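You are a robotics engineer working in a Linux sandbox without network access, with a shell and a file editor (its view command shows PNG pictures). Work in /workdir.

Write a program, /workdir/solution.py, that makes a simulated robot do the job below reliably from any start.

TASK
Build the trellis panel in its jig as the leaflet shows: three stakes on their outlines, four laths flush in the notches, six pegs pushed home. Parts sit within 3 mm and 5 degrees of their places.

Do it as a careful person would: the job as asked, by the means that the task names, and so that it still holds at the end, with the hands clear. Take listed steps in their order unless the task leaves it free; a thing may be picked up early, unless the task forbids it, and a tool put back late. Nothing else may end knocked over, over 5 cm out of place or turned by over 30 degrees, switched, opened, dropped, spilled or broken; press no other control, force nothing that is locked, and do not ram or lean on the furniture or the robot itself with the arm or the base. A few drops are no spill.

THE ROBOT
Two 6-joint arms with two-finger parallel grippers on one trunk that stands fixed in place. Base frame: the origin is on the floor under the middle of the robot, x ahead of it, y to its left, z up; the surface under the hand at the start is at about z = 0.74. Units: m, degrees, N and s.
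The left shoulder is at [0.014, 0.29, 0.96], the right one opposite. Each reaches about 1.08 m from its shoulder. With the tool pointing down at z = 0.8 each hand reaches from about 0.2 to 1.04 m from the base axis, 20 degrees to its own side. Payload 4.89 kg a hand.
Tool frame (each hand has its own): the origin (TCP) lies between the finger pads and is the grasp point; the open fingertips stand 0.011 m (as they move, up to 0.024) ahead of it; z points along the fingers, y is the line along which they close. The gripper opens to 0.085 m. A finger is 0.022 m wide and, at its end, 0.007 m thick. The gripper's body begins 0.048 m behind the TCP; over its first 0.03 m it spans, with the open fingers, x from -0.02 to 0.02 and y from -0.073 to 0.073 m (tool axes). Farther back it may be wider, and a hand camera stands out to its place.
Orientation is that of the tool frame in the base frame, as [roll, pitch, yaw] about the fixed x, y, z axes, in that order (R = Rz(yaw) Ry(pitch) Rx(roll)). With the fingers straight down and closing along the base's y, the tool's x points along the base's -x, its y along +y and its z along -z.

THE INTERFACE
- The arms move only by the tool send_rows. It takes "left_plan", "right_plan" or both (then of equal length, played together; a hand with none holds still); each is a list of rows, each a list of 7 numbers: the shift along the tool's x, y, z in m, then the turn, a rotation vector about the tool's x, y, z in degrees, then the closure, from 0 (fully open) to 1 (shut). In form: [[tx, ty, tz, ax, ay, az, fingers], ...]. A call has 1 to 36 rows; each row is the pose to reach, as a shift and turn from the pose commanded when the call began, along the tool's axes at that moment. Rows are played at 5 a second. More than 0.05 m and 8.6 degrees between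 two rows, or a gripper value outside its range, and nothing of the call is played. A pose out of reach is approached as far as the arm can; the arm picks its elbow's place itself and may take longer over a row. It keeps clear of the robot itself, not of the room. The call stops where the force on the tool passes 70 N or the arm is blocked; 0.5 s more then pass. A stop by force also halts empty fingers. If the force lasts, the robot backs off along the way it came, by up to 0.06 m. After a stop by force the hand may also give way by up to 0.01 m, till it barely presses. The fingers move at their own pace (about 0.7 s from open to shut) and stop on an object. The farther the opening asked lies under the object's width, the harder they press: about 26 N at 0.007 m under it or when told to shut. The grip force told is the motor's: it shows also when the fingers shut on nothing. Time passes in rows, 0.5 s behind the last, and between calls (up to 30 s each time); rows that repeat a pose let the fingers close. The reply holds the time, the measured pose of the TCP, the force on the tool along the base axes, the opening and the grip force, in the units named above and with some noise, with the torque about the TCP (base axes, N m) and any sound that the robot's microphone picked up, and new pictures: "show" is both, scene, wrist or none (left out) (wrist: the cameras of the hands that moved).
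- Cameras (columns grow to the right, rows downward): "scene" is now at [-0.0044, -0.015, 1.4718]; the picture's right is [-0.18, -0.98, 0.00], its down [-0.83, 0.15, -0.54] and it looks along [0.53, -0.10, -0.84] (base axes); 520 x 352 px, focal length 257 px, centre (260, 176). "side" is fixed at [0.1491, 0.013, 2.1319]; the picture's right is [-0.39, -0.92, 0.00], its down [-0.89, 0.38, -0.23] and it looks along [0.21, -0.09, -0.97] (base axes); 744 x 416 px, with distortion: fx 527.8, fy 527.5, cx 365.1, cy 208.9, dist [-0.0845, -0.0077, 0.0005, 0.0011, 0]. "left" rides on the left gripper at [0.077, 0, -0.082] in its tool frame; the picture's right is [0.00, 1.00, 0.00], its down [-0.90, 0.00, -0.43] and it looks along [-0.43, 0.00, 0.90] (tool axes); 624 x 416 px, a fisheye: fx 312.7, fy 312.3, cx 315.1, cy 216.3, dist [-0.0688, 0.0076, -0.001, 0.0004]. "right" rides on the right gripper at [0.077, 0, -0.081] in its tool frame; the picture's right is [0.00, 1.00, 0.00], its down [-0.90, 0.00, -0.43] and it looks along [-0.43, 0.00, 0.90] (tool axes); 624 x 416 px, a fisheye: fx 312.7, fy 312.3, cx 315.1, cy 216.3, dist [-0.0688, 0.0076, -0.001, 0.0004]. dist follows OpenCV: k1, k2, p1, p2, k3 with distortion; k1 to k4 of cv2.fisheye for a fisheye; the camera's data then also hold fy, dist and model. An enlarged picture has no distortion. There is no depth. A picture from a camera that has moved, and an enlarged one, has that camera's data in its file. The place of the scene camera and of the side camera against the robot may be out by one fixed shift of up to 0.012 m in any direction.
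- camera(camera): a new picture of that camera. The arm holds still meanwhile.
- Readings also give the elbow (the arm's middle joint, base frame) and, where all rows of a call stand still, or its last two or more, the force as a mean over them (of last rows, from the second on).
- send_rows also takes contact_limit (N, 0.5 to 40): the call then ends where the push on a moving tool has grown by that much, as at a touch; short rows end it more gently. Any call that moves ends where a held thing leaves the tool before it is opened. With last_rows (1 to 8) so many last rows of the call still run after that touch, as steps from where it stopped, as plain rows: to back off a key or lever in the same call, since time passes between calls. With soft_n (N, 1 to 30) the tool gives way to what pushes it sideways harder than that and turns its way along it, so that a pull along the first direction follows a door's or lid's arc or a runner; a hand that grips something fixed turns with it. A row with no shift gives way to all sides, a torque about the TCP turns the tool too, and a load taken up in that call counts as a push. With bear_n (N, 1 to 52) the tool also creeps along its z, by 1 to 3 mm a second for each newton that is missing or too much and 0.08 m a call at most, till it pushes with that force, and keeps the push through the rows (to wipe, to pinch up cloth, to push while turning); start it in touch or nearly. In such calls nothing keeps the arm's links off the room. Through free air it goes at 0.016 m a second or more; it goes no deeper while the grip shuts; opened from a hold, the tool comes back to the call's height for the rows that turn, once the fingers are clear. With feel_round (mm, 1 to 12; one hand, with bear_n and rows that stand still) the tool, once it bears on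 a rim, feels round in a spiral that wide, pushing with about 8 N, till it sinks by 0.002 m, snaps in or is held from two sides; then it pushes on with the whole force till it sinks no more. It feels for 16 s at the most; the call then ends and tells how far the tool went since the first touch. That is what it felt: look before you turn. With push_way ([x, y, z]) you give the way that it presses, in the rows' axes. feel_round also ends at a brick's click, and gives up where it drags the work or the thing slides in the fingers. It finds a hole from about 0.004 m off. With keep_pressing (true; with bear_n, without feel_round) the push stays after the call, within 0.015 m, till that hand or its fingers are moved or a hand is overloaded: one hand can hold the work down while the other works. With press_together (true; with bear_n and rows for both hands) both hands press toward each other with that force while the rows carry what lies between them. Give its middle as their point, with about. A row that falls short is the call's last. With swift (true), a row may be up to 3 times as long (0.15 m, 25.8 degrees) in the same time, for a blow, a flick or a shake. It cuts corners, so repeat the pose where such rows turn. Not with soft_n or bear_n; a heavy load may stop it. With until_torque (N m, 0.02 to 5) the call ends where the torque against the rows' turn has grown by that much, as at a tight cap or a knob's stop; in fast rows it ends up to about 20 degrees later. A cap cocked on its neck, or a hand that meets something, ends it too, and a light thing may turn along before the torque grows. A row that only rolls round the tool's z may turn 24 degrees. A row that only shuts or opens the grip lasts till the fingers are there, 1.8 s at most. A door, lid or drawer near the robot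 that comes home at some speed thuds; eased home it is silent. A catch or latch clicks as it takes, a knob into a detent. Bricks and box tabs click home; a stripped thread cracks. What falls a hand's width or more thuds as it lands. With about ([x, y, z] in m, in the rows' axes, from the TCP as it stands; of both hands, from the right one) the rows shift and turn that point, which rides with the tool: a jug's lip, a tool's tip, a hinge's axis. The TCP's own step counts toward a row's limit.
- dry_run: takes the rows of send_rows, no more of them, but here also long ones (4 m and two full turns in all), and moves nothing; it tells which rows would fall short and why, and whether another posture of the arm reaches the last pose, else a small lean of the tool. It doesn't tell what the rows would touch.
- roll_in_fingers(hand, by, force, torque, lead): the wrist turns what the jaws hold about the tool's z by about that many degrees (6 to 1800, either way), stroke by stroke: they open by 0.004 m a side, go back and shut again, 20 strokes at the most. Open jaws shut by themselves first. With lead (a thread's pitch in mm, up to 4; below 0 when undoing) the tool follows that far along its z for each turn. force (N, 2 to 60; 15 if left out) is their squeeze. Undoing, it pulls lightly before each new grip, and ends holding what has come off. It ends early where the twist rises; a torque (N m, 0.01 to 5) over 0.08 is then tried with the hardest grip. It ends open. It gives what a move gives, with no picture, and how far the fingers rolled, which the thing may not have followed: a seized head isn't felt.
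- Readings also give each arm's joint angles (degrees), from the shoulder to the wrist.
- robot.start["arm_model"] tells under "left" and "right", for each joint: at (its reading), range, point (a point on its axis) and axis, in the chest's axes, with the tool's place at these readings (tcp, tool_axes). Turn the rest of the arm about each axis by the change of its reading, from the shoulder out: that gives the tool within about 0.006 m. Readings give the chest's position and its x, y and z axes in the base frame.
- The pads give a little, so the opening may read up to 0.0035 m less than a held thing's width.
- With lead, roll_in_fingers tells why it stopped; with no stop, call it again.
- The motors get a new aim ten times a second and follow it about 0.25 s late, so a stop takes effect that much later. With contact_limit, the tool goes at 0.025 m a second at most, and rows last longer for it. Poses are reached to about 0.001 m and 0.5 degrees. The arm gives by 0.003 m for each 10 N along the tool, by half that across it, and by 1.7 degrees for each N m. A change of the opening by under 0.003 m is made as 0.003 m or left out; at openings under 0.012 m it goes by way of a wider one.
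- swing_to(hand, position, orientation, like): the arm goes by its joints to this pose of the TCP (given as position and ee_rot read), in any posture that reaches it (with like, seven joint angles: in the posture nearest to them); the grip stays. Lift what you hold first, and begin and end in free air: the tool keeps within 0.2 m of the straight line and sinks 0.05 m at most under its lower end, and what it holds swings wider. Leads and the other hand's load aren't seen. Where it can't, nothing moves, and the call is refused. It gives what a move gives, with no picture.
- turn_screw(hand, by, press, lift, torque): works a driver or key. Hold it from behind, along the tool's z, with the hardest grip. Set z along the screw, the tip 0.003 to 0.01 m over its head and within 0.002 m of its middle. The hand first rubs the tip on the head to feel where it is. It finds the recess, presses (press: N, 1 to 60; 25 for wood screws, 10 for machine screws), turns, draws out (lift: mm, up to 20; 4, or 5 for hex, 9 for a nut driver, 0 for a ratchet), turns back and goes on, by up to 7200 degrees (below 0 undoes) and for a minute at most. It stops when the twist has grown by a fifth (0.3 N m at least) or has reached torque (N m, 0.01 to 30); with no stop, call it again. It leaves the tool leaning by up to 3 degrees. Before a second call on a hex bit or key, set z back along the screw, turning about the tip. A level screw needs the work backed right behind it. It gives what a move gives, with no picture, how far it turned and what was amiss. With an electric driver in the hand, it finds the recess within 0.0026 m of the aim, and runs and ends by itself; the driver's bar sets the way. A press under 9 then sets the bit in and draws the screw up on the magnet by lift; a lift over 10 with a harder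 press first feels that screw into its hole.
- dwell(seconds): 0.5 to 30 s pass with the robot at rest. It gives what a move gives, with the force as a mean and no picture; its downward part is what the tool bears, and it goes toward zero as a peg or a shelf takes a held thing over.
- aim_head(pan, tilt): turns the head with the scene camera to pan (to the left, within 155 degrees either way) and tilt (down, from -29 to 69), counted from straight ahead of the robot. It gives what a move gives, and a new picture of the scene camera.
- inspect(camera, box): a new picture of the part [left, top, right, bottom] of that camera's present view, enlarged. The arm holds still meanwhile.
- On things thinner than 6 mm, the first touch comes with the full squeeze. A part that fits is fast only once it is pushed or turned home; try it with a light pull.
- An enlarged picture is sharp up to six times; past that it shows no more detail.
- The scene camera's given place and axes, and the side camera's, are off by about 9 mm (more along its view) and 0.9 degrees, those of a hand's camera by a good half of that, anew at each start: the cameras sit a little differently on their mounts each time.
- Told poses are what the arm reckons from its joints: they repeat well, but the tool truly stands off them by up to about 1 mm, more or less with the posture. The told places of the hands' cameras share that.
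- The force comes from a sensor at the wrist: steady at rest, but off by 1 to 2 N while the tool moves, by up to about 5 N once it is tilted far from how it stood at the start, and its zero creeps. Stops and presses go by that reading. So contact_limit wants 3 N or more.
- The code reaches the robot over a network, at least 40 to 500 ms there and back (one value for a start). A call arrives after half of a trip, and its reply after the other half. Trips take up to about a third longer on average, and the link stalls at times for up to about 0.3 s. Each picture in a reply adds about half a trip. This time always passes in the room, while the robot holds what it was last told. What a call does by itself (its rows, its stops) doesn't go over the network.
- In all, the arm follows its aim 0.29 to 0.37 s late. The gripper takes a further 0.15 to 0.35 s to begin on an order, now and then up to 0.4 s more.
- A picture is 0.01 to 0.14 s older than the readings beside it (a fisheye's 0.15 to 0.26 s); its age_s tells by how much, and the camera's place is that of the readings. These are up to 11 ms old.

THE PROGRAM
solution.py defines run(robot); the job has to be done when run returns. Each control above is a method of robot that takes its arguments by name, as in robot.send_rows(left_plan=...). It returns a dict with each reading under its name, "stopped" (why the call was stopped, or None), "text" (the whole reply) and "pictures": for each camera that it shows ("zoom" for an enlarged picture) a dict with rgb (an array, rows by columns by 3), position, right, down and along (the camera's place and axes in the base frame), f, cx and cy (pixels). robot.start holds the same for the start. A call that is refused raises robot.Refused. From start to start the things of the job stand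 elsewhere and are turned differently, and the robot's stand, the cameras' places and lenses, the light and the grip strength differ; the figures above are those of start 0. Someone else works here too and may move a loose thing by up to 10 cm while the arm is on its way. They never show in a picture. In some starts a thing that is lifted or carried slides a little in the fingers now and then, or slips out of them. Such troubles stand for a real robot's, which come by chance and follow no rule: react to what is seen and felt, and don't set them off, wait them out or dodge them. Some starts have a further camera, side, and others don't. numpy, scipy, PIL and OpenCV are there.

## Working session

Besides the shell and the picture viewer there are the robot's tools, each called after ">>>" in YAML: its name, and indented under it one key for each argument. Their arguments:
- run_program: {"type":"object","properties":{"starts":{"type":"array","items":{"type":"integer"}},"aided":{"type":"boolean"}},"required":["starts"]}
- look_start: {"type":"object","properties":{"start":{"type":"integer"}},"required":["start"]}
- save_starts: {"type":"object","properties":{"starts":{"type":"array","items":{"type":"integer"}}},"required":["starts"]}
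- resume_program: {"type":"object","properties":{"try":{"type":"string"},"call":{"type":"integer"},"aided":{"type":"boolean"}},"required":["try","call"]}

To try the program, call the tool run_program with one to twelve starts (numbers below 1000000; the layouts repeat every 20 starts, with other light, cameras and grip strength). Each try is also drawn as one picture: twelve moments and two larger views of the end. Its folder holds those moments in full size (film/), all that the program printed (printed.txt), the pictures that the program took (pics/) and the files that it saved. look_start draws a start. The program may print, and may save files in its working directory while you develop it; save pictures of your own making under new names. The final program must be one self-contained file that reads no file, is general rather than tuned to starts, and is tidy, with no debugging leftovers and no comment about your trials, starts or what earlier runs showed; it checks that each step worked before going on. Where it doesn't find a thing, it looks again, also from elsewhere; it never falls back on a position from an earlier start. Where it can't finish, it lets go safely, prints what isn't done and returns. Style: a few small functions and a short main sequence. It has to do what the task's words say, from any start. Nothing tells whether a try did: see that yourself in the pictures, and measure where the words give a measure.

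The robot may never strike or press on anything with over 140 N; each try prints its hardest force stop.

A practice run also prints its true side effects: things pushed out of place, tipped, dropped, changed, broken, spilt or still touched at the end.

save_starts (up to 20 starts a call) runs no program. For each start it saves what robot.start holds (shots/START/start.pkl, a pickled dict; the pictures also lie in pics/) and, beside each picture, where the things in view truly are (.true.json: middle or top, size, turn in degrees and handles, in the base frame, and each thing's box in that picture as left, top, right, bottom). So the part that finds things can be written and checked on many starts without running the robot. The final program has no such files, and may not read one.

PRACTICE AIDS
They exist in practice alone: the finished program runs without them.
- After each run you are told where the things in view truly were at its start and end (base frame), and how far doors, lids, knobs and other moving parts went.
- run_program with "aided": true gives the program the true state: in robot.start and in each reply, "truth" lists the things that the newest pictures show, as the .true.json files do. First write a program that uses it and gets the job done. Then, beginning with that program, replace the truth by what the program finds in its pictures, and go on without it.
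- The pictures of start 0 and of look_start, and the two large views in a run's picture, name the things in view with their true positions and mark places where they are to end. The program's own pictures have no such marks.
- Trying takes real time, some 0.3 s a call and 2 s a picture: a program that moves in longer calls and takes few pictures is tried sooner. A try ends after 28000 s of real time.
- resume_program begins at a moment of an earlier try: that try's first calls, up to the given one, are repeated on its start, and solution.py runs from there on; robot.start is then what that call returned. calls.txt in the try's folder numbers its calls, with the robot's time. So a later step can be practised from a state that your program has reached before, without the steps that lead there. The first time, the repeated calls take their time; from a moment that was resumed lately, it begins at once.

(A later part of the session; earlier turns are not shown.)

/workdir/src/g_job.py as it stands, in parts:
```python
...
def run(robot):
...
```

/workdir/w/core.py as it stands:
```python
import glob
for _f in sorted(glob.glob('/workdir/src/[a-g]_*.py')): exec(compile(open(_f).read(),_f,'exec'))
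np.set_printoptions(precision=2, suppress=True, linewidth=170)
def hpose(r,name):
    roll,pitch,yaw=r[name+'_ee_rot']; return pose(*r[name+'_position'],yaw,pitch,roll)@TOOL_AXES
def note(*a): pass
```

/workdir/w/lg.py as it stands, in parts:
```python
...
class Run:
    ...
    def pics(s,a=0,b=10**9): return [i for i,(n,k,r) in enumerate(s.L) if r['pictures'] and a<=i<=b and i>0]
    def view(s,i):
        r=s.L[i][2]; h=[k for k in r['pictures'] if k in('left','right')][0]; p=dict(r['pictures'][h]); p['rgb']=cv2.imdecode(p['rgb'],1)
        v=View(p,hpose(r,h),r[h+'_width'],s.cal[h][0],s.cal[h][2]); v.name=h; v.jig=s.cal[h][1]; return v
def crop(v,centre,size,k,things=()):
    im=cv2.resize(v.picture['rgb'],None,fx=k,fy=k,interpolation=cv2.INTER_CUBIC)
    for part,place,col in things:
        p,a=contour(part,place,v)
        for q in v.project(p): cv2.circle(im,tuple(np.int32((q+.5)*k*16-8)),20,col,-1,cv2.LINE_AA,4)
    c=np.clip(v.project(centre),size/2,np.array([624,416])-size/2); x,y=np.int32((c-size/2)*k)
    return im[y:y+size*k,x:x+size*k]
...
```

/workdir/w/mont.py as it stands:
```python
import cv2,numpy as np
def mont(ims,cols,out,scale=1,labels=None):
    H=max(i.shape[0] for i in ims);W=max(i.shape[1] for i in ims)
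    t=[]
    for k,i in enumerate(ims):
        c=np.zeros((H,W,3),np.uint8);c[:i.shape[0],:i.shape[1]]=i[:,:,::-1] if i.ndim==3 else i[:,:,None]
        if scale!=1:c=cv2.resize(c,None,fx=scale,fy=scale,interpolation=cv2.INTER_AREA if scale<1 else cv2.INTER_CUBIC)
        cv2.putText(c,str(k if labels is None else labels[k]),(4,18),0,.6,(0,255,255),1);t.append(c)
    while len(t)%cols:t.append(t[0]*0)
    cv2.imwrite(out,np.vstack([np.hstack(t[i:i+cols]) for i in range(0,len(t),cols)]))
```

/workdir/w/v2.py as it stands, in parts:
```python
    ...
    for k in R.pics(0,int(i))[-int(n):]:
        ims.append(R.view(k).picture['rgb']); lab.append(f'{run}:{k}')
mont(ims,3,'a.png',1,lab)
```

>>> run_program:
  starts: [60,62,69,74,76,44,57,38]

```text
start 60: the program ran to its end; ended at 5334 s after 1900 calls; force stops 0; side effects: none; picture: runs/035_start60/film.png
truly, at the start (base frame, m): notched stake middle [0.318, -0.297, 0.748], turned -93.0 degrees; notched stake middle [0.377, -0.178, 0.748], turned -88.0 degrees; notched stake middle [0.42, -0.13, 0.748], turned -90.0 degrees; drilled lath middle [0.656, 0.068, 0.748], turned 115.0 degrees; long lath middle [0.409, 0.095, 0.748], turned 0.0 degrees; long lath middle [0.62, 0.218, 0.748], turned -163.0 degrees; drilled lath middle [0.396, 0.178, 0.748], turned -30.0 degrees; wooden peg middle [0.538, -0.52, 0.754], turned 171.0 degrees; wooden peg middle [0.626, -0.476, 0.754], turned 158.0 degrees; wooden peg middle [0.612, -0.385, 0.754], turned 80.0 degrees; wooden peg middle [0.371, -0.442, 0.754], turned 69.0 degrees; wooden peg middle [0.399, -0.391, 0.754], turned 31.0 degrees; wooden peg middle [0.532, -0.37, 0.754], turned -31.0 degrees; peg holder middle [0.515, -0.44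, 0.751], turned -90.0 degrees; leaflet middle [0.858, -0.119, 0.873], turned -88.0 degrees
truly, at the end (base frame, m): notched stake middle [0.488, -0.141, 0.76], turned -90.0 degrees; notched stake middle [0.548, -0.141, 0.76], turned -90.0 degrees; notched stake middle [0.608, -0.141, 0.76], turned -90.0 degrees; drilled lath middle [0.548, -0.29, 0.76], turned -180.0 degrees; long lath middle [0.548, -0.215, 0.76], turned 0.0 degrees; long lath middle [0.548, -0.141, 0.76], turned 0.0 degrees; drilled lath middle [0.547, -0.065, 0.76], turned 0.0 degrees; wooden peg middle [0.52, -0.241, 0.762], turned -18.0 degrees; wooden peg middle [0.488, -0.291, 0.767], turned 81.0 degrees; wooden peg middle [0.608, -0.29, 0.767], turned 78.0 degrees; wooden peg middle [0.608, -0.066, 0.767], turned 166.0 degrees; wooden peg middle [0.548, -0.29, 0.767], turned 32.0 degrees; wooden peg middle [0.548, -0.065, 0.767], turned -105.0 degrees; grooved post middle [0.432, 0.735, 0.811], turned 90.0 degrees; grooved post middle [0.358, 0.735, 0.811], turned 0.0 degrees; short side board middle [0.565, 0.696, 0.77], turned 0.0 degrees
stake: dropped for the test
stake: dropped for the test
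drilled lath: dropped for the test
long lath: stopped in row 2 (left hand): the held thing left the tool
peg: dropped for the test
peg: the left hand meets something above the peg
peg: the left hand meets something above the peg
peg: the left hand meets something above the peg
peg: the left hand meets something above the peg
peg: the left hand meets something above the peg
peg: the left hand meets something above the peg
peg: dropped for the test
peg: no loose peg was found
peg: neither hand gets at the part
peg: no loose peg was found
peg: no loose peg was found
Stopped, as a peg could not be built in. Not in place: peg.

start 62: the program ran to its end; ended at 2492 s after 1148 calls; force stops 0; side effects: none; picture: runs/035_start62/film.png
truly, at the start (base frame, m): notched stake middle [0.373, 0.036, 0.748], turned 92.0 degrees; notched stake middle [0.426, 0.038, 0.748], turned -87.0 degrees; notched stake middle [0.47, 0.02, 0.748], turned -90.0 degrees; drilled lath middle [0.433, 0.358, 0.748], turned -172.0 degrees; long lath middle [0.522, 0.272, 0.748], turned -2.0 degrees; long lath middle [0.647, 0.428, 0.748], turned 176.0 degrees; drilled lath middle [0.661, 0.359, 0.748], turned 170.0 degrees; wooden peg middle [0.374, -0.309, 0.754], turned -132.0 degrees; wooden peg middle [0.45, -0.275, 0.754], turned -129.0 degrees; wooden peg middle [0.461, -0.39, 0.754], turned 82.0 degrees; wooden peg middle [0.466, -0.203, 0.754], turned 138.0 degrees; wooden peg middle [0.67, -0.267, 0.754], turned -91.0 degrees; wooden peg middle [0.418, -0.184, 0.754], turned 109.0 degrees; peg holder middle [0.565, -0.29, 0.751], turned -90.0 degrees; leaflet middle [0.841, 0.059, 0.873], turned -94.0 degrees; masking tape middle [0.92, 0.46, 0.752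], turned -90.0 degrees
truly, at the end (base frame, m): notched stake middle [0.538, 0.01, 0.76], turned -90.0 degrees; notched stake middle [0.597, 0.01, 0.76], turned -90.0 degrees; notched stake middle [0.657, 0.01, 0.76], turned -90.0 degrees; drilled lath middle [0.597, 0.085, 0.76], turned 180.0 degrees; long lath middle [0.598, -0.065, 0.76], turned 180.0 degrees; long lath middle [0.598, 0.01, 0.76], turned -180.0 degrees; drilled lath middle [0.597, -0.14, 0.76], turned -180.0 degrees; wooden peg middle [0.657, 0.085, 0.767], turned -134.0 degrees; wooden peg middle [0.537, -0.14, 0.767], turned -133.0 degrees; wooden peg middle [0.597, 0.085, 0.767], turned 78.0 degrees; wooden peg middle [0.657, -0.14, 0.767], turned 134.0 degrees; wooden peg middle [0.537, 0.085, 0.767], turned 105.0 degrees; wooden peg middle [0.597, -0.14, 0.767], turned 108.0 degrees; grooved post middle [0.408, 0.885, 0.811], turned 0.0 degrees; grooved post middle [0.482, 0.885, 0.811], turned 90.0 degrees; short side board middle [0.615, 0.846, 0.77], turned 0.0 degrees
stake: dropped for the test
stake: dropped for the test
long lath: dropped for the test
peg: dropped for the test
peg: dropped for the test
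The panel is built.

start 69: the program ran to its end; ended at 3687 s after 1438 calls; force stops 0; side effects: none; picture: runs/035_start69/film.png
truly, at the start (base frame, m): notched stake middle [0.357, 0.014, 0.748], turned -93.0 degrees; notched stake middle [0.409, -0.059, 0.748], turned -88.0 degrees; notched stake middle [0.463, -0.03, 0.748], turned -94.0 degrees; drilled lath middle [0.587, 0.414, 0.748], turned -13.0 degrees; long lath middle [0.603, 0.197, 0.748], turned 18.0 degrees; long lath middle [0.57, 0.268, 0.748], turned 0.0 degrees; drilled lath middle [0.593, 0.354, 0.748], turned -2.0 degrees; wooden peg middle [0.707, -0.416, 0.754], turned -87.0 degrees; wooden peg middle [0.693, -0.248, 0.754], turned -177.0 degrees; wooden peg middle [0.351, -0.238, 0.754], turned 19.0 degrees; wooden peg middle [0.755, -0.474, 0.754], turned 54.0 degrees; wooden peg middle [0.805, -0.329, 0.754], turned -44.0 degrees; wooden peg middle [0.416, -0.385, 0.754], turned -42.0 degrees; peg holder middle [0.565, -0.39, 0.751], turned -90.0 degrees; masking tape middle [0.92, 0.36, 0.752], turned -90.0 degrees; leaflet middle [0.878, -0.065, 0.873], turned -87.0 degrees
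truly, at the end (base frame, m): notched stake middle [0.658, -0.09, 0.76], turned -90.0 degrees; notched stake middle [0.598, -0.09, 0.76], turned -90.0 degrees; notched stake middle [0.538, -0.09, 0.76], turned -90.0 degrees; drilled lath middle [0.598, -0.015, 0.76], turned 0.0 degrees; long lath middle [0.598, -0.165, 0.76], turned 0.0 degrees; long lath middle [0.598, -0.09, 0.76], turned 0.0 degrees; drilled lath middle [0.599, -0.24, 0.76], turned 0.0 degrees; wooden peg middle [0.539, -0.24, 0.767], turned -89.0 degrees; wooden peg middle [0.538, -0.015, 0.767], turned -106.0 degrees; wooden peg middle [0.598, -0.015, 0.767], turned 46.0 degrees; wooden peg middle [0.658, -0.015, 0.767], turned 81.0 degrees; wooden peg middle [0.659, -0.24, 0.767], turned 31.0 degrees; wooden peg middle [0.599, -0.24, 0.767], turned -42.0 degrees; grooved post middle [0.482, 0.785, 0.811], turned 90.0 degrees; post holder middle [0.445, 0.825, 0.754], turned -90.0 degrees; short side board middle [0.615, 0.746, 0.77], turned 0.0 degrees
stake: dropped for the test
stake: dropped for the test
long lath: dropped for the test
long lath: dropped for the test
peg: dropped for the test
peg: the left hand meets something above the peg
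peg: the left hand meets something above the peg
peg: the left hand meets something above the peg
peg: the left hand meets something above the peg
peg: the left hand meets something above the peg
peg: the left hand meets something above the peg
The panel is built.

start 74: the program ran to its end; ended at 3289 s after 1437 calls; force stops 0; side effects: none; picture: runs/035_start74/film.png
truly, at the start (base frame, m): notched stake middle [0.431, 0.097, 0.748], turned -90.0 degrees; notched stake middle [0.475, 0.014, 0.748], turned -91.0 degrees; notched stake middle [0.518, 0.044, 0.748], turned -91.0 degrees; drilled lath middle [0.59, 0.519, 0.748], turned -169.0 degrees; long lath middle [0.659, 0.257, 0.748], turned -1.0 degrees; long lath middle [0.54, 0.397, 0.748], turned 169.0 degrees; drilled lath middle [0.588, 0.319, 0.748], turned -16.0 degrees; wooden peg middle [0.495, -0.349, 0.754], turned -115.0 degrees; wooden peg middle [0.429, -0.298, 0.754], turned 148.0 degrees; wooden peg middle [0.835, -0.332, 0.754], turned -164.0 degrees; wooden peg middle [0.438, -0.212, 0.754], turned 177.0 degrees; wooden peg middle [0.404, -0.236, 0.754], turned -133.0 degrees; wooden peg middle [0.481, -0.314, 0.754], turned -64.0 degrees; peg holder middle [0.615, -0.29, 0.751], turned -90.0 degrees
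truly, at the end (base frame, m): notched stake middle [0.588, 0.009, 0.76], turned -90.0 degrees; notched stake middle [0.648, 0.009, 0.76], turned -90.0 degrees; notched stake middle [0.708, 0.009, 0.76], turned -90.0 degrees; drilled lath middle [0.647, 0.084, 0.76], turned -180.0 degrees; long lath middle [0.648, -0.065, 0.76], turned 0.0 degrees; long lath middle [0.648, 0.009, 0.76], turned 180.0 degrees; drilled lath middle [0.648, -0.141, 0.76], turned 0.0 degrees; wooden peg middle [0.686, 0.106, 0.759], turned -49.0 degrees; wooden peg middle [0.648, -0.141, 0.767], turned 144.0 degrees; wooden peg middle [0.588, -0.141, 0.767], turned -167.0 degrees; wooden peg middle [0.588, 0.084, 0.767], turned -178.0 degrees; wooden peg middle [0.648, 0.084, 0.767], turned -165.0 degrees; wooden peg middle [0.708, -0.141, 0.767], turned -69.0 degrees; grooved post middle [0.458, 0.885, 0.811], turned 0.0 degrees; grooved post middle [0.532, 0.885, 0.811], turned 90.0 degrees
stake: stopped in row 3 (right hand): the held thing left the tool
stake: dropped for the test
drilled lath: stopped in row 1 (left hand): the held thing left the tool
peg: dropped for the test
peg: dropped for the test
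peg: the peg's top is -5 mm from its place
peg: the peg's top is -6 mm from its place
peg: no loose peg was found
peg: no loose peg was found
peg: no loose peg was found
Stopped, as a peg could not be built in. Not in place: peg.

start 76: the program ran to its end; ended at 2108 s after 591 calls; force stops 0; side effects: none; picture: runs/035_start76/film.png
truly, at the start (base frame, m): notched stake middle [0.466, -0.24, 0.748], turned 88.0 degrees; notched stake middle [0.513, -0.062, 0.748], turned -90.0 degrees; notched stake middle [0.575, -0.024, 0.748], turned -89.0 degrees; drilled lath middle [0.712, 0.269, 0.748], turned 2.0 degrees; long lath middle [0.635, 0.212, 0.748], turned -4.0 degrees; long lath middle [0.665, 0.315, 0.748], turned 0.0 degrees; drilled lath middle [0.695, 0.427, 0.748], turned 149.0 degrees; wooden peg middle [0.579, -0.238, 0.754], turned -113.0 degrees; wooden peg middle [0.907, -0.313, 0.754], turned -67.0 degrees; wooden peg middle [0.553, -0.321, 0.754], turned -42.0 degrees; wooden peg middle [0.677, -0.262, 0.754], turned -115.0 degrees; wooden peg middle [0.856, -0.307, 0.754], turned -101.0 degrees; wooden peg middle [0.82, -0.349, 0.754], turned 69.0 degrees; peg holder middle [0.665, -0.34, 0.751], turned -90.0 degrees
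truly, at the end (base frame, m): notched stake middle [0.638, -0.041, 0.76], turned -90.0 degrees; notched stake middle [0.698, -0.041, 0.76], turned -90.0 degrees; notched stake middle [0.758, -0.04, 0.76], turned -90.0 degrees; drilled lath middle [0.699, -0.191, 0.76], turned 0.0 degrees; long lath middle [0.635, 0.213, 0.748], turned -4.0 degrees; long lath middle [0.665, 0.315, 0.748], turned 0.0 degrees; drilled lath middle [0.688, 0.19, 0.765], turned 165.0 degrees; wooden peg middle [0.579, -0.238, 0.754], turned -113.0 degrees; wooden peg middle [0.907, -0.313, 0.754], turned -67.0 degrees; wooden peg middle [0.553, -0.321, 0.754], turned -42.0 degrees; wooden peg middle [0.677, -0.262, 0.754], turned -115.0 degrees; wooden peg middle [0.856, -0.307, 0.754], turned -101.0 degrees; wooden peg middle [0.82, -0.349, 0.754], turned 69.0 degrees; grooved post middle [0.508, 0.835, 0.811], turned 0.0 degrees; grooved post middle [0.582, 0.835, 0.811], turned 90.0 degrees; post holder middle [0.545, 0.875, 0.754], turned -90.0 degrees
drilled lath: dropped for the test
drilled lath: no loose drilled lath was found
drilled lath: no loose drilled lath was found
drilled lath: no loose drilled lath was found
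Stopped, as a drilled lath could not be built in. Not in place: drilled lath, long lath, long lath, peg, peg, peg, peg, peg, peg.

start 44: the program ran to its end; ended at 2256 s after 674 calls; force stops 0; side effects: none; picture: runs/035_start44/film.png
truly, at the start (base frame, m): notched stake middle [0.482, -0.111, 0.748], turned -90.0 degrees; notched stake middle [0.52, -0.09, 0.748], turned -90.0 degrees; notched stake middle [0.569, -0.134, 0.748], turned -86.0 degrees; drilled lath middle [0.668, 0.161, 0.748], turned -169.0 degrees; long lath middle [0.513, 0.247, 0.748], turned -74.0 degrees; long lath middle [0.751, 0.271, 0.748], turned -8.0 degrees; drilled lath middle [0.695, 0.393, 0.748], turned 166.0 degrees; wooden peg middle [0.457, -0.376, 0.754], turned -165.0 degrees; wooden peg middle [0.491, -0.377, 0.754], turned -134.0 degrees; wooden peg middle [0.772, -0.454, 0.754], turned -115.0 degrees; wooden peg middle [0.638, -0.507, 0.754], turned 138.0 degrees; wooden peg middle [0.533, -0.353, 0.754], turned 16.0 degrees; wooden peg middle [0.603, -0.482, 0.754], turned -75.0 degrees; peg holder middle [0.665, -0.39, 0.751], turned -90.0 degrees
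truly, at the end (base frame, m): notched stake middle [0.638, -0.09, 0.76], turned -90.0 degrees; notched stake middle [0.698, -0.09, 0.76], turned -90.0 degrees; notched stake middle [0.758, -0.09, 0.76], turned -90.0 degrees; drilled lath middle [0.698, -0.24, 0.76], turned 180.0 degrees; long lath middle [0.666, -0.093, 0.776], turned -41.0 degrees; long lath middle [0.697, -0.165, 0.76], turned 0.0 degrees; drilled lath middle [0.698, -0.015, 0.76], turned 180.0 degrees; wooden peg middle [0.457, -0.376, 0.754], turned -165.0 degrees; wooden peg middle [0.491, -0.377, 0.754], turned -134.0 degrees; wooden peg middle [0.772, -0.454, 0.754], turned -115.0 degrees; wooden peg middle [0.638, -0.507, 0.754], turned 138.0 degrees; wooden peg middle [0.533, -0.353, 0.754], turned 16.0 degrees; wooden peg middle [0.603, -0.482, 0.754], turned -75.0 degrees; grooved post middle [0.508, 0.785, 0.811], turned 0.0 degrees; grooved post middle [0.582, 0.785, 0.811], turned 90.0 degrees; post holder middle [0.545, 0.825, 0.754], turned -90.0 degrees
drilled lath: dropped for the test
long lath: dropped for the test
long lath: no loose long lath was found
long lath: no loose long lath was found
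long lath: no loose long lath was found
Stopped, as a long lath could not be built in. Not in place: long lath, peg, peg, peg, peg, peg, peg.

start 57: the program ran to its end; ended at 2716 s after 1209 calls; force stops 0; side effects: tl peg0 on the floor; picture: runs/035_start57/film.png
truly, at the start (base frame, m): notched stake middle [0.364, -0.048, 0.748], turned -94.0 degrees; notched stake middle [0.428, -0.075, 0.748], turned -88.0 degrees; notched stake middle [0.47, -0.08, 0.748], turned -90.0 degrees; drilled lath middle [0.411, 0.208, 0.748], turned -37.0 degrees; long lath middle [0.643, 0.212, 0.748], turned -18.0 degrees; long lath middle [0.608, 0.417, 0.748], turned 3.0 degrees; drilled lath middle [0.443, 0.316, 0.748], turned 15.0 degrees; wooden peg middle [0.426, -0.312, 0.754], turned -98.0 degrees; wooden peg middle [0.394, -0.384, 0.754], turned -95.0 degrees; wooden peg middle [0.695, -0.422, 0.754], turned -3.0 degrees; wooden peg middle [0.756, -0.451, 0.754], turned 173.0 degrees; wooden peg middle [0.685, -0.32, 0.754], turned -137.0 degrees; wooden peg middle [0.471, -0.293, 0.754], turned 154.0 degrees; peg holder middle [0.565, -0.39, 0.751], turned -90.0 degrees; masking tape middle [0.92, 0.36, 0.752], turned -90.0 degrees; leaflet middle [0.838, -0.096, 0.873], turned -82.0 degrees
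truly, at the end (base frame, m): notched stake middle [0.538, -0.09, 0.76], turned -90.0 degrees; notched stake middle [0.598, -0.09, 0.76], turned -90.0 degrees; notched stake middle [0.658, -0.089, 0.76], turned -90.0 degrees; drilled lath middle [0.598, -0.24, 0.76], turned 0.0 degrees; long lath middle [0.598, -0.165, 0.76], turned 0.0 degrees; long lath middle [0.599, -0.09, 0.76], turned 0.0 degrees; drilled lath middle [0.598, -0.015, 0.76], turned 0.0 degrees; wooden peg middle [0.399, -0.46, 0.007], turned -35.0 degrees; wooden peg middle [0.658, -0.014, 0.767], turned -92.0 degrees; wooden peg middle [0.538, -0.24, 0.767], turned -1.0 degrees; wooden peg middle [0.598, -0.014, 0.767], turned 176.0 degrees; wooden peg middle [0.598, -0.24, 0.767], turned -134.0 degrees; wooden peg middle [0.658, -0.24, 0.767], turned 158.0 degrees; grooved post middle [0.482, 0.785, 0.811], turned 90.0 degrees; post holder middle [0.445, 0.825, 0.754], turned -90.0 degrees; short side board middle [0.615, 0.746, 0.77], turned 0.0 degrees
drilled lath: dropped for the test
drilled lath: dropped for the test
peg: dropped for the test
peg: dropped for the test
peg: no loose peg was found
peg: no loose peg was found
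peg: no loose peg was found
Stopped, as a peg could not be built in. Not in place: peg.

start 38: the program ran to its end; ended at 2370 s after 912 calls; force stops 0; side effects: none; picture: runs/035_start38/film.png
truly, at the start (base frame, m): notched stake middle [0.506, -0.17, 0.748], turned -90.0 degrees; notched stake middle [0.561, -0.132, 0.748], turned -89.0 degrees; notched stake middle [0.609, -0.123, 0.748], turned -93.0 degrees; drilled lath middle [0.658, 0.155, 0.748], turned 3.0 degrees; long lath middle [0.735, 0.102, 0.748], turned -7.0 degrees; long lath middle [0.691, 0.221, 0.748], turned 4.0 degrees; drilled lath middle [0.744, 0.352, 0.748], turned 148.0 degrees; wooden peg middle [0.61, -0.389, 0.754], turned 95.0 degrees; wooden peg middle [0.756, -0.35, 0.754], turned 168.0 degrees; wooden peg middle [0.597, -0.425, 0.754], turned 168.0 degrees; wooden peg middle [0.521, -0.443, 0.754], turned -170.0 degrees; wooden peg middle [0.853, -0.391, 0.754], turned 58.0 degrees; wooden peg middle [0.55, -0.353, 0.754], turned -96.0 degrees; peg holder middle [0.715, -0.44, 0.751], turned -90.0 degrees
truly, at the end (base frame, m): notched stake middle [0.748, -0.14, 0.76], turned -90.0 degrees; notched stake middle [0.688, -0.139, 0.76], turned -90.0 degrees; notched stake middle [0.807, -0.14, 0.76], turned -90.0 degrees; drilled lath middle [0.747, -0.29, 0.76], turned 0.0 degrees; long lath middle [0.748, -0.14, 0.76], turned 0.0 degrees; long lath middle [0.748, -0.215, 0.76], turned 0.0 degrees; drilled lath middle [0.747, -0.065, 0.76], turned 0.0 degrees; wooden peg middle [0.687, -0.29, 0.767], turned 96.0 degrees; wooden peg middle [0.807, -0.29, 0.767], turned 77.0 degrees; wooden peg middle [0.747, -0.064, 0.767], turned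 168.0 degrees; wooden peg middle [0.687, -0.064, 0.767], turned 164.0 degrees; wooden peg middle [0.747, -0.29, 0.767], turned 10.0 degrees; wooden peg middle [0.807, -0.065, 0.767], turned -105.0 degrees; grooved post middle [0.558, 0.735, 0.811], turned 0.0 degrees; grooved post middle [0.632, 0.735, 0.811], turned 90.0 degrees; post holder middle [0.595, 0.775, 0.754], turned -90.0 degrees
drilled lath: dropped for the test
drilled lath: dropped for the test
long lath: dropped for the test
long lath: no loose long lath was found
peg: dropped for the test
The panel is built.
```

```bash
cd /workdir; for s in 76 44; do echo == $s; awk '/!!DROP/{n=NR} {a[NR]=$0} END{for(i=n;i<=n+9;i++)print a[i]}' runs/035_start$s/notes.txt | cut -c1-135; done; echo == 38; grep -A8 "DROP long" runs/035_start38/notes.txt | cut -c1-135; echo == 57; grep DROP runs/035_start57/notes.txt
```

```text
== 76
289 !!DROP drilled lath [243.35  -0.83  58.51]
291 FAILED dropped for the test
312 examined drilled lath [789.31 219.93 748.  ] [789.31 219.93 748.  ] 40.0 [0. 0. 1.] 0 0
319 examined drilled lath [ 789.31 -293.07  748.  ] [ 789.31 -293.07  748.  ] 142.5 [0. 0. 1.] 0 0
327 examined drilled lath [ 994.52 -621.69  748.  ] [ 994.52 -621.69  748.  ] 145.0 [0. 0. 1.] 0 0
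335 examined drilled lath [ 751.72 -619.55  748.  ] [ 751.72 -619.55  748.  ] 145.0 [0. 0. 1.] 0 0
342 examined drilled lath [684.59 315.81 748.  ] [685.58 314.79 747.74] -0.029 [-0.  0.  1.] 0 0.262
348 examined drilled lath [654.64 210.67 748.  ] [655.54 210.77 747.87] 175.682 [ 0. -0.  1.] 0 0.194
354 examined drilled lath [735.59 519.81 748.  ] [735.59 519.81 748.  ] 35.0 [0. 0. 1.] 0 0
360 examined drilled lath [927.64 234.67 748.  ] [927.64 234.67 748.  ] 35.0 [0. 0. 1.] 0 0
== 44
442 !!DROP long lath [25.22 17.61 55.75]
444 FAILED dropped for the test
453 examined long lath [655.28 -83.95 748.  ] [667.09 -91.92 776.16] -41.609 [-0.   -0.03  1.  ] 0 0.381
469 examined long lath [784.99 194.56 748.  ] [789.29 172.9  766.75] -141.365 [ 0. -0.  1.] 30 0.109
482 examined long lath [ 778.1 -677.6  748. ] [ 778.1 -677.6  748. ] 145.0 [0. 0. 1.] 0 0
489 examined long lath [940.28 222.05 748.  ] [945.08 226.3  748.  ] 42.739 [-0. -0.  1.] 90 0.119
496 examined long lath [1026.3  -677.81  748.  ] [1026.3  -677.81  748.  ] 145.0 [0. 0. 1.] 0 0
496 FAILED no loose long lath was found
504 examined long lath [654.43 -83.59 748.  ] [666.95 -92.05 775.73] -41.663 [-0.   -0.03  1.  ] 0 0.4
518 examined long lath [ 885.19 -149.42  748.  ] [ 885.19 -149.42  748.  ] 90.0 [0. 0. 1.] 0 0
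== 38
434 !!DROP long lath [80.16  7.42 57.37]
436 FAILED dropped for the test
446 examined long lath [692.3  218.91 748.  ] [690.32 221.29 747.73] -176.275 [0. 0. 1.] 0 0.878
446 plans direct:0.6,right,4,1.00,0.032
451 hover 1.0
457 grip 0.401 0.02 33.1
462 in hand [-0.6   0.18  0.79] [ 0.   -0.49 -0.31] 0.978
467 lowered [-0.13  0.39  0.52]
478 pressed 8 0.055 1.7
== 57
232 !!DROP drilled lath [50.8  76.01 57.32]
310 !!DROP drilled lath [108.06  15.18  54.18]
574 !!DROP peg [-194.36  122.37   64.06]
821 !!DROP peg [86.41 75.74 63.39]
```

```bash
cd /workdir/w; cat > v3.py <<'E'
from lg import *
import sys
# run:call:x,y,z:size
ims=[];lab=[]
for a in sys.argv[1:]:
    run,i,c,size,*n=a.split(':'); R=Run(run.replace('_','_start')); size=int(size)
    for k in R.pics(0,int(i))[-int(n[0]) if n else -1:]:
        ims.append(cv2.resize(crop(R.view(k),np.array(c.split(','),float)/1000,size,4),(450,450),interpolation=cv2.INTER_AREA)); lab.append(f'{run}:{k}')
mont(ims,4,'a.png',1,lab)
E
python v3.py 035_76:295:688,190,765:200 035_76:348:688,190,765:300:3 035_44:453:666,-93,776:300:4 035_38:440:740,-60,776:200; grep -v "0 0\.[0-3]" ../runs/035_start57/notes.txt | awk '$1>=574 && $1<=660' | cut -c1-130
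```

```text
574 !!DROP peg [-194.36  122.37   64.06]
576 FAILED dropped for the test
585 examined peg [ 476.58 -267.23  754.  ] [ 473.19 -268.4   747.2 ] 83.609 [-1.  0. -0.] 0 1.0
591 examined peg [ 698.58 -426.23  754.  ] [ 695.82 -421.78  761.09] -1.984 [0. 0. 1.] 0 0.829
591 plans direct:0.0,right,-0,1.00,0.026
594 hover 1.0
600 grip 0.03 0.014 22.7
605 in hand [-0.15 -0.52 -0.  ] [-0.09  0.51  0.04] 1.0
605 hole [-0.01  0.82 -0.01] 1.0
610 lowered [-0.16  0.31 -0.08]
620 pressed 8 0.271 1.9
631 examined peg [ 476.76 -265.68  754.  ] [ 473.24 -268.42  746.86] 83.614 [-1.    0.   -0.01] 0 0.949
637 examined peg [ 392.76 -387.18  754.  ] [ 394.23 -384.35  761.24] -2.843 [0. 0. 1.] 0 0.948
637 plans direct:0.0,right,-0,1.00,0.026
640 hover 0.97
646 grip -0.799 0.014 22.8
651 in hand [-0.01  0.56 -0.66] [-0.91 -0.48 -0.  ] 0.969
651 hole [ 0.51  0.09 -0.01] 1.0
656 lowered [ 0.23  0.6  -0.46]
```

View /workdir/w/a.png

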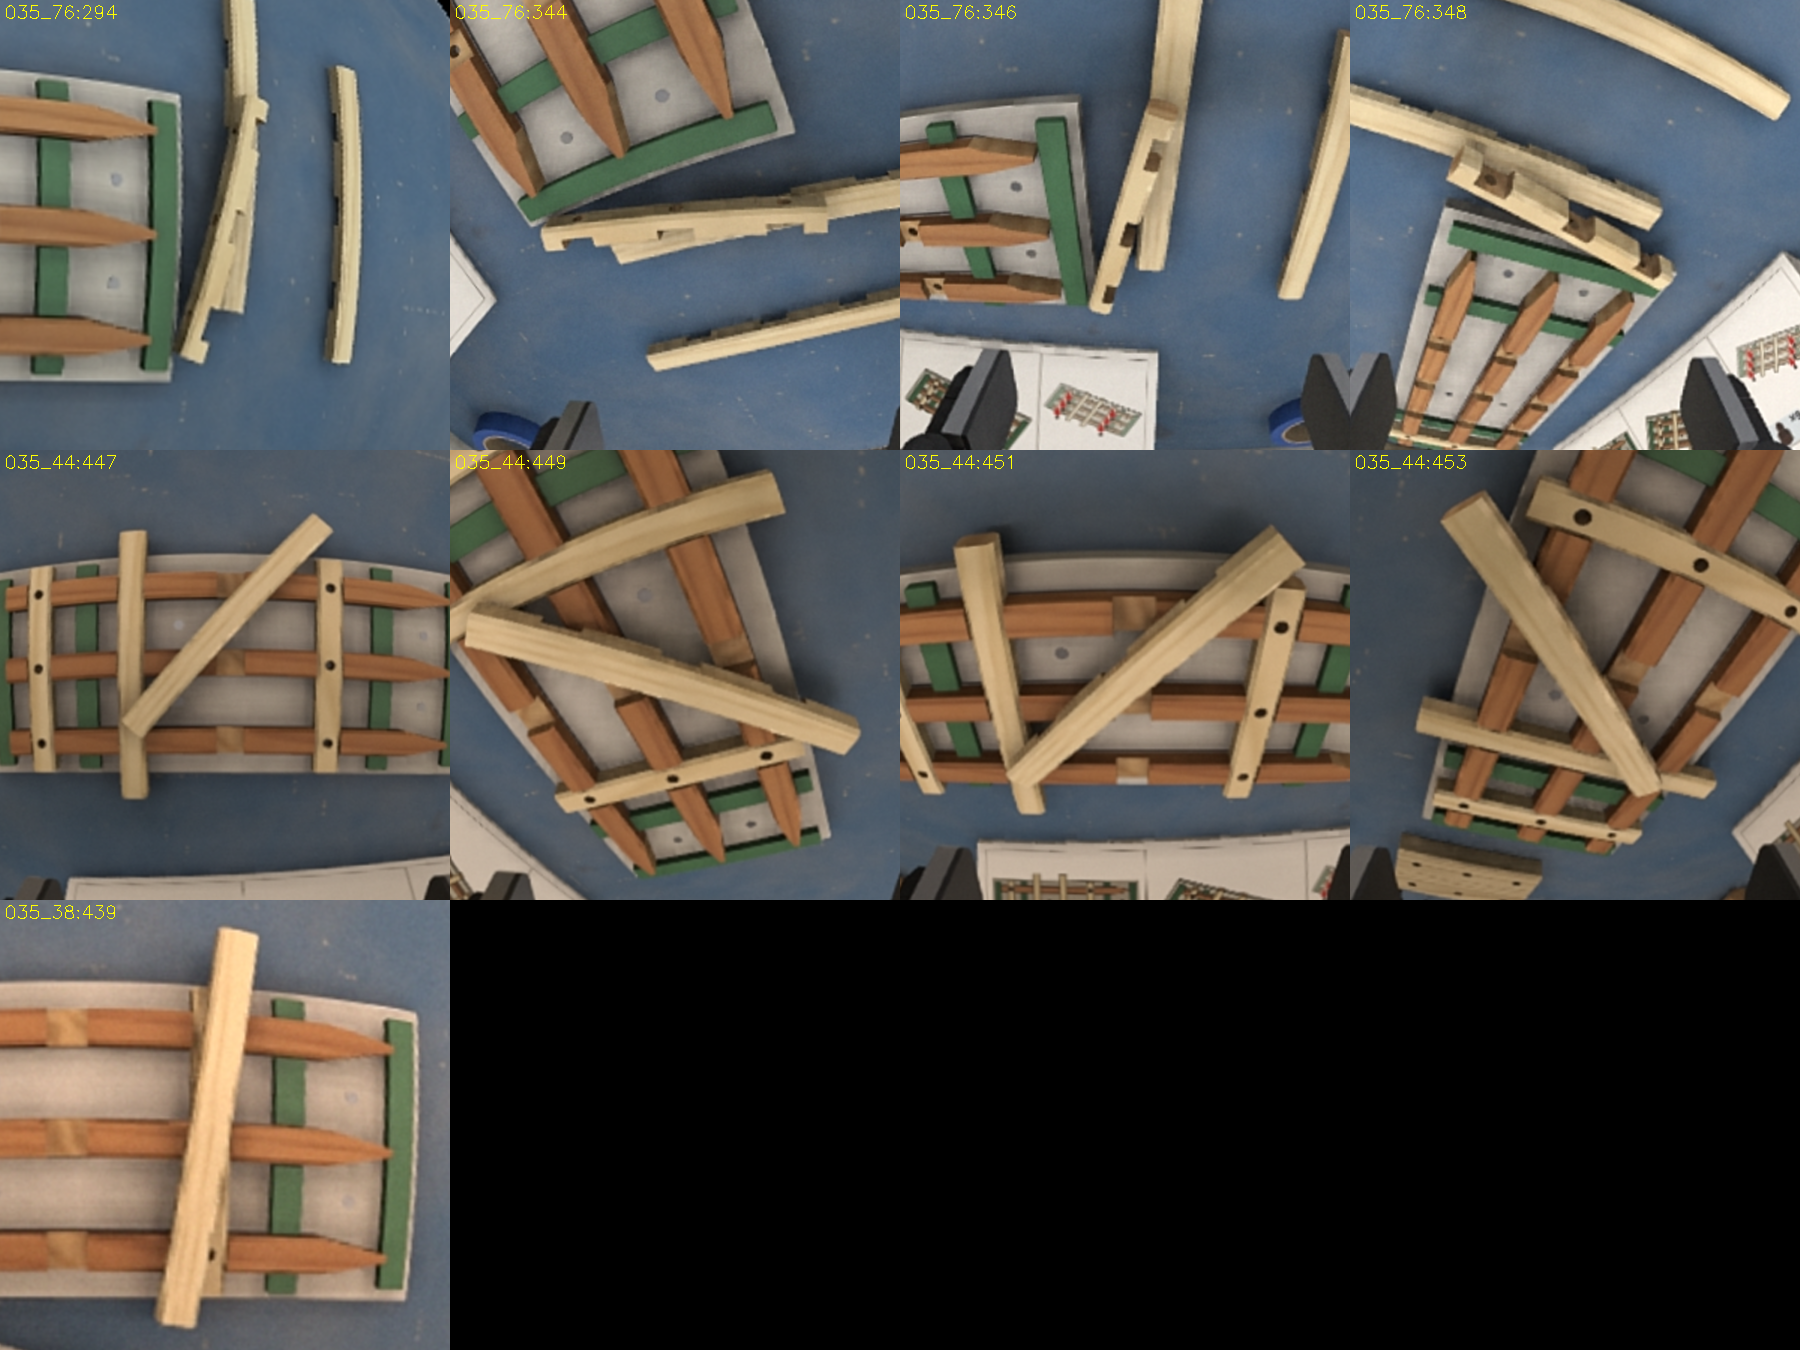

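```bash
cd /workdir/w; f(){ grep -v " 0 0\.[0-3]\|hover\|hole\| grip " ../runs/035_start$1/notes.txt | awk -v a=$2 -v b=$3 '$1>=a && $1<=b' | cut -c1-112; }; grep -h "DROP peg" ../runs/035_start{69,74,60}/notes.txt; n=$(grep "DROP peg" ../runs/035_start69/notes.txt | cut -d' ' -f1); f 69 $n $((n+130)); echo; n=$(grep "top is" ../runs/035_start74/notes.txt | head -1| cut -d' ' -f1); f 74 $((n-90)) $((n+100)); echo; f 57 821 1209 | head -20
```

```text
1023 !!DROP peg [41.43 36.46 65.  ]
509 !!DROP peg [-160.16  -30.29   63.84]
876 !!DROP peg [ 25.28 125.76  60.22]
779 !!DROP peg [ 57.39 -48.91  66.12]
1060 !!DROP peg [-69.79   4.1   63.91]
1023 !!DROP peg [41.43 36.46 65.  ]
1025 FAILED dropped for the test
1034 examined peg [581.48 -61.15 754.  ] [580.35 -64.26 759.19] -85.093 [-1.   -0.    0.02] 0 0.769
1038 plans
1045 drag [-10.39   6.     0.  ] -0.0
1058 examined peg [569.54 -57.42 754.  ] [570.62 -60.12 759.08] -85.509 [-1.  0.  0.] 0 0.987
1062 plans aside:5.0,left,-0,1.00,0.033
1071 FAILED the left hand meets something above the peg
1081 examined peg [571.04 -57.57 754.  ] [570.68 -60.16 758.67] -85.659 [-1.  0.  0.] 0 0.923
1085 plans aside:17.0,left,-0,1.00,0.033
1094 FAILED the left hand meets something above the peg
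1104 examined peg [570.39 -57.5  754.  ] [570.69 -60.06 758.98] -85.642 [-1.   -0.    0.01] 0 1.0
1108 plans aside:29.0,left,-0,1.00,0.033
1117 FAILED the left hand meets something above the peg
1127 examined peg [570.76 -57.66 754.  ] [570.58 -60.14 758.85] -85.423 [-1.  0. -0.] 0 0.987
1131 plans
1138 drag [-4.33  2.5   0.  ] -40.0
1151 examined peg [568.16 -55.78 754.  ] [565.84 -58.32 758.61] -118.859 [-1. -0.  0.] 0 1.0

932 plans aside:0.6,left,50,1.00,0.026
960 examined peg [480.02  -1.47 754.  ] [477.93   0.29 746.91] 79.69 [-1. -0. -0.] 0 0.987
960 plans direct:5.8,left,80,0.53,0.026
977 in hand [ 2.88  0.36 -0.64] [-1.02  1.53 -0.02] 1.0
982 lowered [4.89 0.07 6.02]
992 pressed 8 -4.695 3.7
993 FAILED the peg's top is -5 mm from its place
1003 examined peg [682.12 103.78 754.  ] [680.16 100.83 759.25] 0.502 [ 0.15 -0.13 -0.98] 0 0.42
1009 examined peg [562.12  84.28 754.  ] [564.67  81.93 775.  ] 168.789 [-1.    0.    0.01] 0 0.774
1009 plans direct:2.7,right,169,0.53,0.026
1023 in hand [0.6  0.18 0.35] [-0.44  1.93  0.01] 0.829
1028 lowered [4.8  0.14 7.15]
1038 pressed 8 -0.18 2.4
1045 doubt peg
1052 pressed 8 -5.995 -0.1

821 !!DROP peg [86.41 75.74 63.39]
822 !!sound ['heard: thud, thud']
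823 FAILED dropped for the test
950 FAILED no loose peg was found
966 examined peg [ 676.13 -248.5   754.  ] [ 659.24 -239.35  771.27] 178.212 [-0.99 -0.   -0.12] 0 0.444
1002 examined peg [ 677.11 -221.86  754.  ] [ 658.77 -239.05  772.42] -0.538 [ 0.17  0.08 -0.98] 0 0.413
1066 examined peg [675.93 -34.4  754.  ] [658.93 -13.67 771.25] 176.144 [-0.99 -0.   -0.15] 0 0.453
1092 FAILED no loose peg was found
1114 examined peg [ 677.6  -250.92  754.  ] [ 659.34 -239.    770.9 ] 178.948 [-0.99 -0.   -0.12] 0 0.426
1208 examined peg [ 653.6  -187.92  754.  ] [ 641.69 -182.32  764.  ] 135.069 [-0.67 -0.    0.75] 0 0.421
1208 FAILED no loose peg was found
1209 end 2715.6
```

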